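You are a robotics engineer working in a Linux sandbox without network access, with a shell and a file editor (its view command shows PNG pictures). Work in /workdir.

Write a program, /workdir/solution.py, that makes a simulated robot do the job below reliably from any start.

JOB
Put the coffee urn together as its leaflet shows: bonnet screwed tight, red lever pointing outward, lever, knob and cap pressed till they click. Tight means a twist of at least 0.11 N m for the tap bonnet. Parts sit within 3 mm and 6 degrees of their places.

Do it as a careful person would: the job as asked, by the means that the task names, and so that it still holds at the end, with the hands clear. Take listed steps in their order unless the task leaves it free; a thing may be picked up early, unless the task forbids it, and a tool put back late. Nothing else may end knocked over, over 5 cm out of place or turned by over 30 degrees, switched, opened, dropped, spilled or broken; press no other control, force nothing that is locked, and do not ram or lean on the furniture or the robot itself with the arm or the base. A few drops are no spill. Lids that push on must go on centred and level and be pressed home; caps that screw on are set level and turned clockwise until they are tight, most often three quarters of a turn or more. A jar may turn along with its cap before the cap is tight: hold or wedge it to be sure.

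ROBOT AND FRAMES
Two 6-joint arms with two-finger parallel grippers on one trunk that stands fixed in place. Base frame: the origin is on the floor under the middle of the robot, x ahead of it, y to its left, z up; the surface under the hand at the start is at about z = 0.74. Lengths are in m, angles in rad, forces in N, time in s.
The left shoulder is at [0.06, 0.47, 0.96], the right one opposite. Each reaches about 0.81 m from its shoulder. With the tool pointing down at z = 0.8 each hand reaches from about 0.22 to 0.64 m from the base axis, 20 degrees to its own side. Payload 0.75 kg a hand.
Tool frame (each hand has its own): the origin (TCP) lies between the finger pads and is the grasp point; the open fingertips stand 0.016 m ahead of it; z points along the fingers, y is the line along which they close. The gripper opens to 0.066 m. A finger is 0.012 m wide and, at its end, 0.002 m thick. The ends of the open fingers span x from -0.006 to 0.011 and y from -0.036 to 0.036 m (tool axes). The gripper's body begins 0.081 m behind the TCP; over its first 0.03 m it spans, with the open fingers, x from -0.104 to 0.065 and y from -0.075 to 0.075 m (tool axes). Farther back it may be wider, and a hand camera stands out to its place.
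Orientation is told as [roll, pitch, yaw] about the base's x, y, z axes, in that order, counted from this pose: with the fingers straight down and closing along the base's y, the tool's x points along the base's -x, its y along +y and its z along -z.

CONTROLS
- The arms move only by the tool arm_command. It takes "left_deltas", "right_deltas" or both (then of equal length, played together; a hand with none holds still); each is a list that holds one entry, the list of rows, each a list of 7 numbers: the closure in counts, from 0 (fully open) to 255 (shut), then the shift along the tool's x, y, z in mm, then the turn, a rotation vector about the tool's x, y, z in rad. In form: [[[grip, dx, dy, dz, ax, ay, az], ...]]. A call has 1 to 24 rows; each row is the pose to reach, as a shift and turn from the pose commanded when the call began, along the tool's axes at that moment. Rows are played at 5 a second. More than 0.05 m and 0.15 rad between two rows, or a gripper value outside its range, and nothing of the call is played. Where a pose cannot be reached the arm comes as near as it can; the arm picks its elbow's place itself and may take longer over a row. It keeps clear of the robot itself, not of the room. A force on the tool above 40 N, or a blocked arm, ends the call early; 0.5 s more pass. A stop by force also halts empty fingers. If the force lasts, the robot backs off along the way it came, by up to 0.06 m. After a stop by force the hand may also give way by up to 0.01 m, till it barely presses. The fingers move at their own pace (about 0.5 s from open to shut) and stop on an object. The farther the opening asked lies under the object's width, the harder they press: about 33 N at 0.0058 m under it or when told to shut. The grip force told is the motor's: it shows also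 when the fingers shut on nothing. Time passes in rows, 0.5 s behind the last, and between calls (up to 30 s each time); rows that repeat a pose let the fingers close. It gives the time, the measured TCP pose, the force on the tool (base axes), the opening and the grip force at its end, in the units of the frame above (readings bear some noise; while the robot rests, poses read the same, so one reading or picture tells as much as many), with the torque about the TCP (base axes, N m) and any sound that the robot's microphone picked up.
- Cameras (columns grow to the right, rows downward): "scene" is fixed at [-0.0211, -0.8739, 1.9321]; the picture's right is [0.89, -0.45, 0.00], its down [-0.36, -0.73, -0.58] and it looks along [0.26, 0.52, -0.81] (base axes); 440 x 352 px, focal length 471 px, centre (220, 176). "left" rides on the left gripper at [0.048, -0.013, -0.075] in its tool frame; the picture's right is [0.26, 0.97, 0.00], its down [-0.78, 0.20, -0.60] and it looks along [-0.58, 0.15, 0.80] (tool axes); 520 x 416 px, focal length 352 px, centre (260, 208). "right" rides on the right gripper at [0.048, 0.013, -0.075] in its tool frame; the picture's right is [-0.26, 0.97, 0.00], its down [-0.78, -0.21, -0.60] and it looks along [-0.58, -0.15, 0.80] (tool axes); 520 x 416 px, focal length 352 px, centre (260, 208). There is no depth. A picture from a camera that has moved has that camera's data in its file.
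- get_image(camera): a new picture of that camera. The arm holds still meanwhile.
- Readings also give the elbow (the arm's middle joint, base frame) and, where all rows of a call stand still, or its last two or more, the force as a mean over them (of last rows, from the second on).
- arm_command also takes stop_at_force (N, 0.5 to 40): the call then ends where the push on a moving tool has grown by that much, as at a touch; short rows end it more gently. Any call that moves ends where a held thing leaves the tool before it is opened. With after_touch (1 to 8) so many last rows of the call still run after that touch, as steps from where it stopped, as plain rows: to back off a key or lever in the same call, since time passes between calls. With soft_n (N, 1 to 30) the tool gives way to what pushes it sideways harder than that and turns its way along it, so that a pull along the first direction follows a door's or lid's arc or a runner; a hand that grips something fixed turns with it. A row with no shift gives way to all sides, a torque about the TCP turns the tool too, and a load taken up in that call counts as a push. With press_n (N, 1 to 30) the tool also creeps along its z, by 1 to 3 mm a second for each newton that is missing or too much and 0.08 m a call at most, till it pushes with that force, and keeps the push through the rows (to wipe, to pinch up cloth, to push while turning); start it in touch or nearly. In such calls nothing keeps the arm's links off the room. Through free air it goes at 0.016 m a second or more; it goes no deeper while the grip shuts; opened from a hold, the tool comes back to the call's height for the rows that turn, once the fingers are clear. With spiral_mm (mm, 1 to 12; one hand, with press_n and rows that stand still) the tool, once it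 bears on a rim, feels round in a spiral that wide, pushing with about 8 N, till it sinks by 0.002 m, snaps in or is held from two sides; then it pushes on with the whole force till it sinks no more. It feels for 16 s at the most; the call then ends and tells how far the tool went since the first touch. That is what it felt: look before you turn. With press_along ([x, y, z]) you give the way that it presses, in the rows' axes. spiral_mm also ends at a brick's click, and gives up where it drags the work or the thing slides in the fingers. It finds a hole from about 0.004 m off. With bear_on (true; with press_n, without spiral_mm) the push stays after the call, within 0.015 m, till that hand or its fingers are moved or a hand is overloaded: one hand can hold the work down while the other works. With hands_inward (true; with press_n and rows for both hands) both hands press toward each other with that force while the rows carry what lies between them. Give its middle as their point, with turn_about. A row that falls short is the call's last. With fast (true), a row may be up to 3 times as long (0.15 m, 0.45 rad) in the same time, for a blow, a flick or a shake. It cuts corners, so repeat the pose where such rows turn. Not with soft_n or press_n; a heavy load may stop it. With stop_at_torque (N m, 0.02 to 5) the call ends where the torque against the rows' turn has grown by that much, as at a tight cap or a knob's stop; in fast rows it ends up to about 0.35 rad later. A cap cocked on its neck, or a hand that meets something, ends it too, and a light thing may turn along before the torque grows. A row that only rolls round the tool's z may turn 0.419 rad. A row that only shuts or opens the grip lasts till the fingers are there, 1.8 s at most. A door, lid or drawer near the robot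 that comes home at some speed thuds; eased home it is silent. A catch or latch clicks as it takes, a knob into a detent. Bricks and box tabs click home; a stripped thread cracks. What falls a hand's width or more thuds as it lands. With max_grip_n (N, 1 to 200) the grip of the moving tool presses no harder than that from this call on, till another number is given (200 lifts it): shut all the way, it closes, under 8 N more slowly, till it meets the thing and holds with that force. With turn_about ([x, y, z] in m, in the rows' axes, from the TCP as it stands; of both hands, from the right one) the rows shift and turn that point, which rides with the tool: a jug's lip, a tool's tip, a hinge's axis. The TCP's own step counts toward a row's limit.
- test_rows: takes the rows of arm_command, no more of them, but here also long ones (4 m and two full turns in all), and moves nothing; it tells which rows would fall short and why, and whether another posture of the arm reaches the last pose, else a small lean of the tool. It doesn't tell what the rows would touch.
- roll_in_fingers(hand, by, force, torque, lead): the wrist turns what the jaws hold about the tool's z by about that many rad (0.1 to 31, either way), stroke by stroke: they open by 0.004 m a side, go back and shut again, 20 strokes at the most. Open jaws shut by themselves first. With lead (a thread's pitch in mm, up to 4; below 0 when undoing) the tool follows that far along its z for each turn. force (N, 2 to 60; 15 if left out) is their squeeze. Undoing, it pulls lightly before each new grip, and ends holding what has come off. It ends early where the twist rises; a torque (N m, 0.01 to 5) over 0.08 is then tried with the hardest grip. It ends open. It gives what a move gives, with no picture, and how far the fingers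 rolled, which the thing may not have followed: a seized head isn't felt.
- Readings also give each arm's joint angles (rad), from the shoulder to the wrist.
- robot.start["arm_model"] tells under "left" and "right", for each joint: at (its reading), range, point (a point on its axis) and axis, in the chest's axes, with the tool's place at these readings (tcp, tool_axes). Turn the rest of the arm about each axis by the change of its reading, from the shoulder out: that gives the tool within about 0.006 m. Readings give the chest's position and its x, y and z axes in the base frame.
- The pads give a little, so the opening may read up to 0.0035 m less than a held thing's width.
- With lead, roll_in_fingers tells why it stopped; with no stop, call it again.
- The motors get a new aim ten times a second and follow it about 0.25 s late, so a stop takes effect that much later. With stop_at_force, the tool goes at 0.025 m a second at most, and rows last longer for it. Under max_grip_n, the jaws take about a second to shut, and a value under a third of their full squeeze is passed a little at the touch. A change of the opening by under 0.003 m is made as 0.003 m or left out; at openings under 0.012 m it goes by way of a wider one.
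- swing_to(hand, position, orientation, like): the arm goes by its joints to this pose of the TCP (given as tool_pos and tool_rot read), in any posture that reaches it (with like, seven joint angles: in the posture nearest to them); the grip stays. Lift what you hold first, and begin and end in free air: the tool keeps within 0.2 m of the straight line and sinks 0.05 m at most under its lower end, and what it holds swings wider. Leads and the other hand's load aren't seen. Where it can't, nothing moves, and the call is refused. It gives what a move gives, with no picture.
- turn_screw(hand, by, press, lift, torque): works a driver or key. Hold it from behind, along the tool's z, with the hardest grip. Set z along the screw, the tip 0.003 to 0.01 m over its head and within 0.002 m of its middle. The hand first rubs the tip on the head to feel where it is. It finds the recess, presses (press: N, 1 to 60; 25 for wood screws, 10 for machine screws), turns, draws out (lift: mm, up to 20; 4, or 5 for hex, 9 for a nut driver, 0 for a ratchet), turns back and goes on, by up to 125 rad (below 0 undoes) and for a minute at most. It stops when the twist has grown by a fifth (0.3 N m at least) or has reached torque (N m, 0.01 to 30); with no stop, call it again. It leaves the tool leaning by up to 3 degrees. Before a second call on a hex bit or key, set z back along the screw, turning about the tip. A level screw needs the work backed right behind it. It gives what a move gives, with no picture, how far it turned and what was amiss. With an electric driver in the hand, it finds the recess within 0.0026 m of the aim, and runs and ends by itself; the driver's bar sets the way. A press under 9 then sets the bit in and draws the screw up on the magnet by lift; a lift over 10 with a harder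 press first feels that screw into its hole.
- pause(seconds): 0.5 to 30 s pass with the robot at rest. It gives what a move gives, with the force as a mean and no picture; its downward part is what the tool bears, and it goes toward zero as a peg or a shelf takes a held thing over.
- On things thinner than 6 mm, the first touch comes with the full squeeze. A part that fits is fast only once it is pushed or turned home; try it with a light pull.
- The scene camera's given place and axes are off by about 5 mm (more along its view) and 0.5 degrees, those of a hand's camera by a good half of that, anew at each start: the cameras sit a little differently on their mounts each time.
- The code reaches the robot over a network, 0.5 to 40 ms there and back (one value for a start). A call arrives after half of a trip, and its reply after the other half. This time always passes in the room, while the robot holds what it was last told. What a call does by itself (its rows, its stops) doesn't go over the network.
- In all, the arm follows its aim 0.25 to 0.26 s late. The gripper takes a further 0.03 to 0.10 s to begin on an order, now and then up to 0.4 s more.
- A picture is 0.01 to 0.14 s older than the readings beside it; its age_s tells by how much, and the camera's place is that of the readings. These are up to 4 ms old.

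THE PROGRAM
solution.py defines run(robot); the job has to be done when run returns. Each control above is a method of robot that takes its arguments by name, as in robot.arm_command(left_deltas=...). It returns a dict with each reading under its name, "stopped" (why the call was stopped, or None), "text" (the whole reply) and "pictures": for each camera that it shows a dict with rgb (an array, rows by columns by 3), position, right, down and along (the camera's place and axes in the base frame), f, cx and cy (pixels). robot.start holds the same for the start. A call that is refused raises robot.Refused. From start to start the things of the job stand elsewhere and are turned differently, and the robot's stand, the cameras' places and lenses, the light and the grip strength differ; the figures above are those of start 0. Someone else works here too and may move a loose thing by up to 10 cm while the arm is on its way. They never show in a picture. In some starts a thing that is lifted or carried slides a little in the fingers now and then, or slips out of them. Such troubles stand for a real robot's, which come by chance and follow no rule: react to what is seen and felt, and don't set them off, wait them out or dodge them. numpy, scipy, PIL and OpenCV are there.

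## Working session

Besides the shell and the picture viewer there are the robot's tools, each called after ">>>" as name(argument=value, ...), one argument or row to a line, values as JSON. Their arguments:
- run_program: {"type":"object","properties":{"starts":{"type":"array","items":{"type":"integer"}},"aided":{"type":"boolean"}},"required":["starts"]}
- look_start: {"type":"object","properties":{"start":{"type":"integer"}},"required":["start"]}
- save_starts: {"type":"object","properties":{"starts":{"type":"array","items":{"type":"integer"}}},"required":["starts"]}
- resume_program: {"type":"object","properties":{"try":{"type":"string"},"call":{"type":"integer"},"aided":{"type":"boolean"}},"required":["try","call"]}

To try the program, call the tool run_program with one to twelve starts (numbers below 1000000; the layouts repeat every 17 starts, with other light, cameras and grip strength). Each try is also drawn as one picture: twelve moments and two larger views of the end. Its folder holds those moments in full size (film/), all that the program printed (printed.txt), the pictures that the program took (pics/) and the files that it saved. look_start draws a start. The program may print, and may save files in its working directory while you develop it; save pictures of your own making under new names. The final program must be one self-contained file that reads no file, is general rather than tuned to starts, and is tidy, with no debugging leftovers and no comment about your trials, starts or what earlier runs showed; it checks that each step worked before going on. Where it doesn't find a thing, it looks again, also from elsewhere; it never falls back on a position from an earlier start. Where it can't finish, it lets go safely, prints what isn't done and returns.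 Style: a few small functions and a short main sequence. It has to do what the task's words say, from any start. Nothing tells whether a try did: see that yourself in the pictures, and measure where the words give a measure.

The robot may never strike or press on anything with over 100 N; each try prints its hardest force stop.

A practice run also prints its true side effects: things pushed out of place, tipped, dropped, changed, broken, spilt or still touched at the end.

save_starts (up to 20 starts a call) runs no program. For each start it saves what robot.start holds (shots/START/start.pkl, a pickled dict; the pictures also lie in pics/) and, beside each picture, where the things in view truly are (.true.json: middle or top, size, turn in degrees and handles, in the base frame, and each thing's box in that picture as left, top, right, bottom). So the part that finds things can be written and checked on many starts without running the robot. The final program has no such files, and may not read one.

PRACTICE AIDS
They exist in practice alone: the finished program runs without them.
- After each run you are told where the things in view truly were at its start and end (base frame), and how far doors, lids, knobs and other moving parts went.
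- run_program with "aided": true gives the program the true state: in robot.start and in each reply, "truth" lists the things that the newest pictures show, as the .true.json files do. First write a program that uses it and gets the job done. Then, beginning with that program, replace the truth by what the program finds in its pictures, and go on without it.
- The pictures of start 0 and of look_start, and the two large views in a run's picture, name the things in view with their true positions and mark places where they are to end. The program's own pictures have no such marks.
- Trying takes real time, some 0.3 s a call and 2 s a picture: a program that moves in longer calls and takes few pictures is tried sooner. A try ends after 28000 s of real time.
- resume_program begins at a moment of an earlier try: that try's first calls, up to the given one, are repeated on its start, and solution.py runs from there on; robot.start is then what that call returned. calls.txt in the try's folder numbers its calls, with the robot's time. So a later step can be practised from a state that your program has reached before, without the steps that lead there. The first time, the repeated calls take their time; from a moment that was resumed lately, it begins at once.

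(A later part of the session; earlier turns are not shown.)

View /workdir/view/a.png

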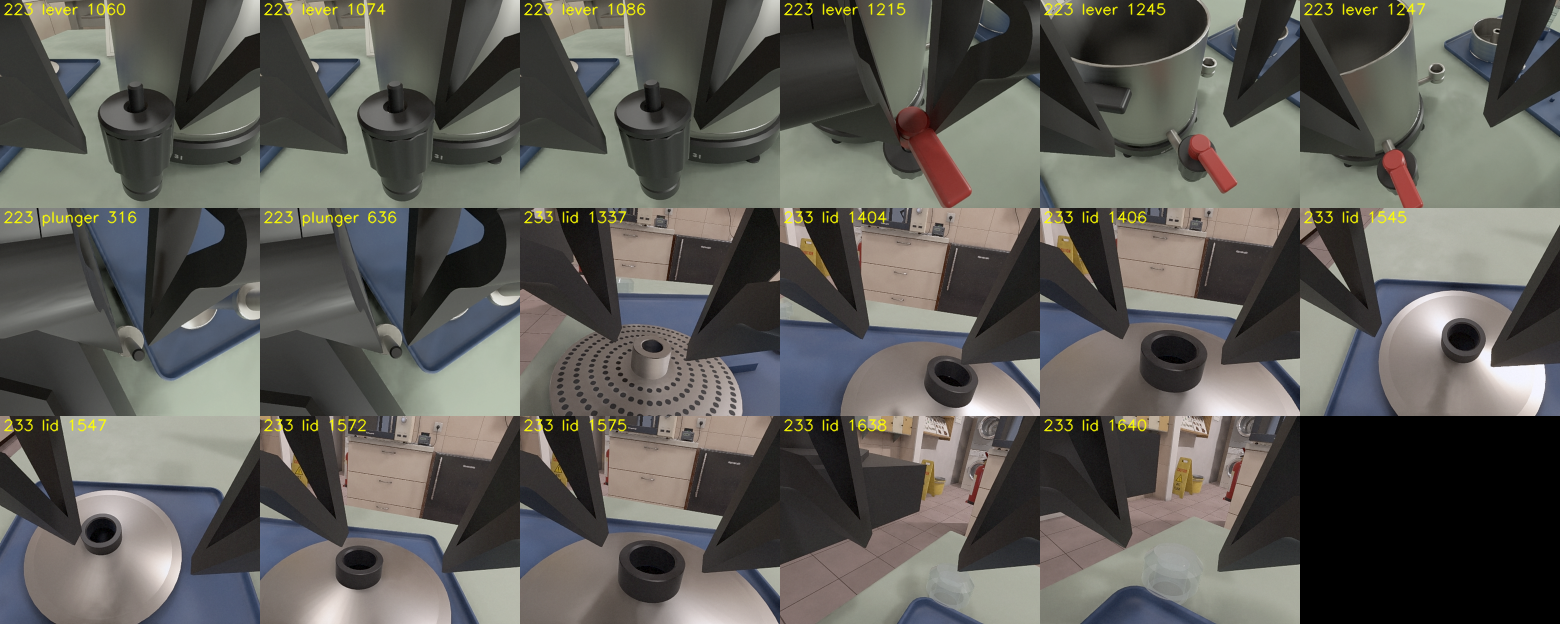

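View /workdir/view/b.png

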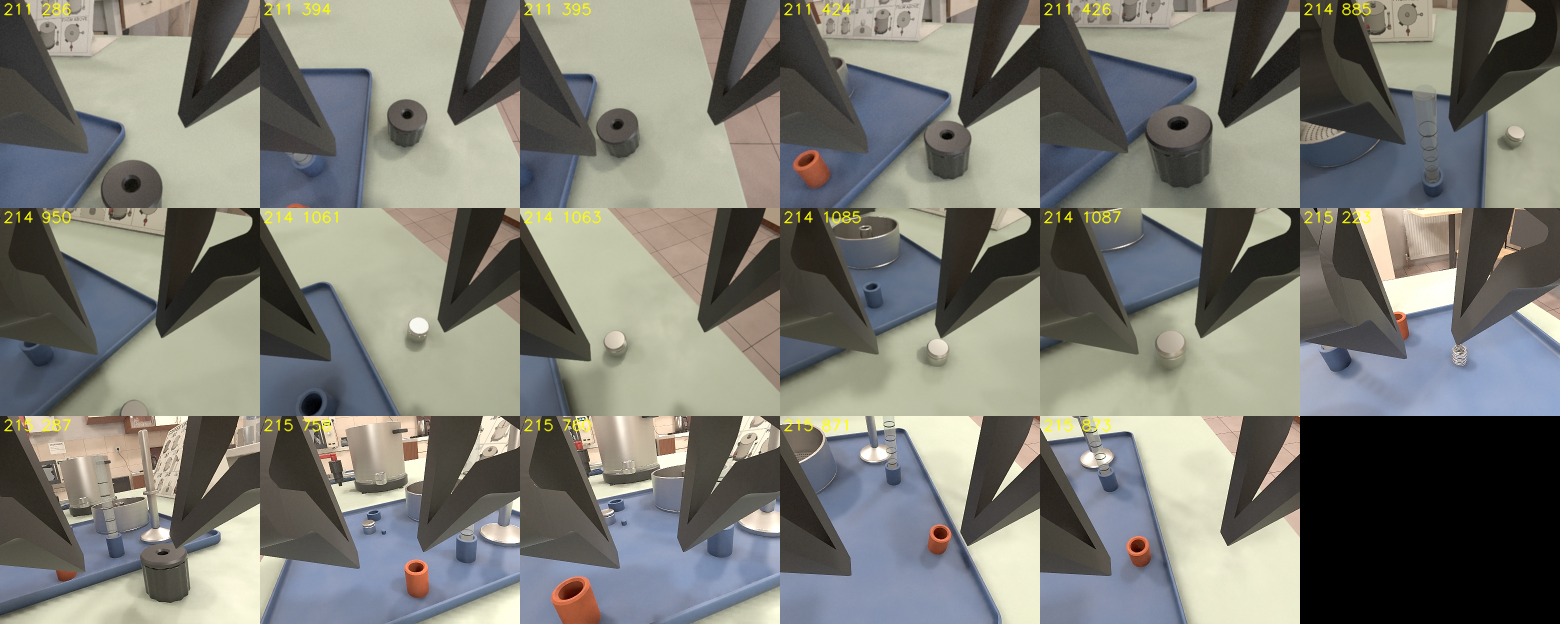

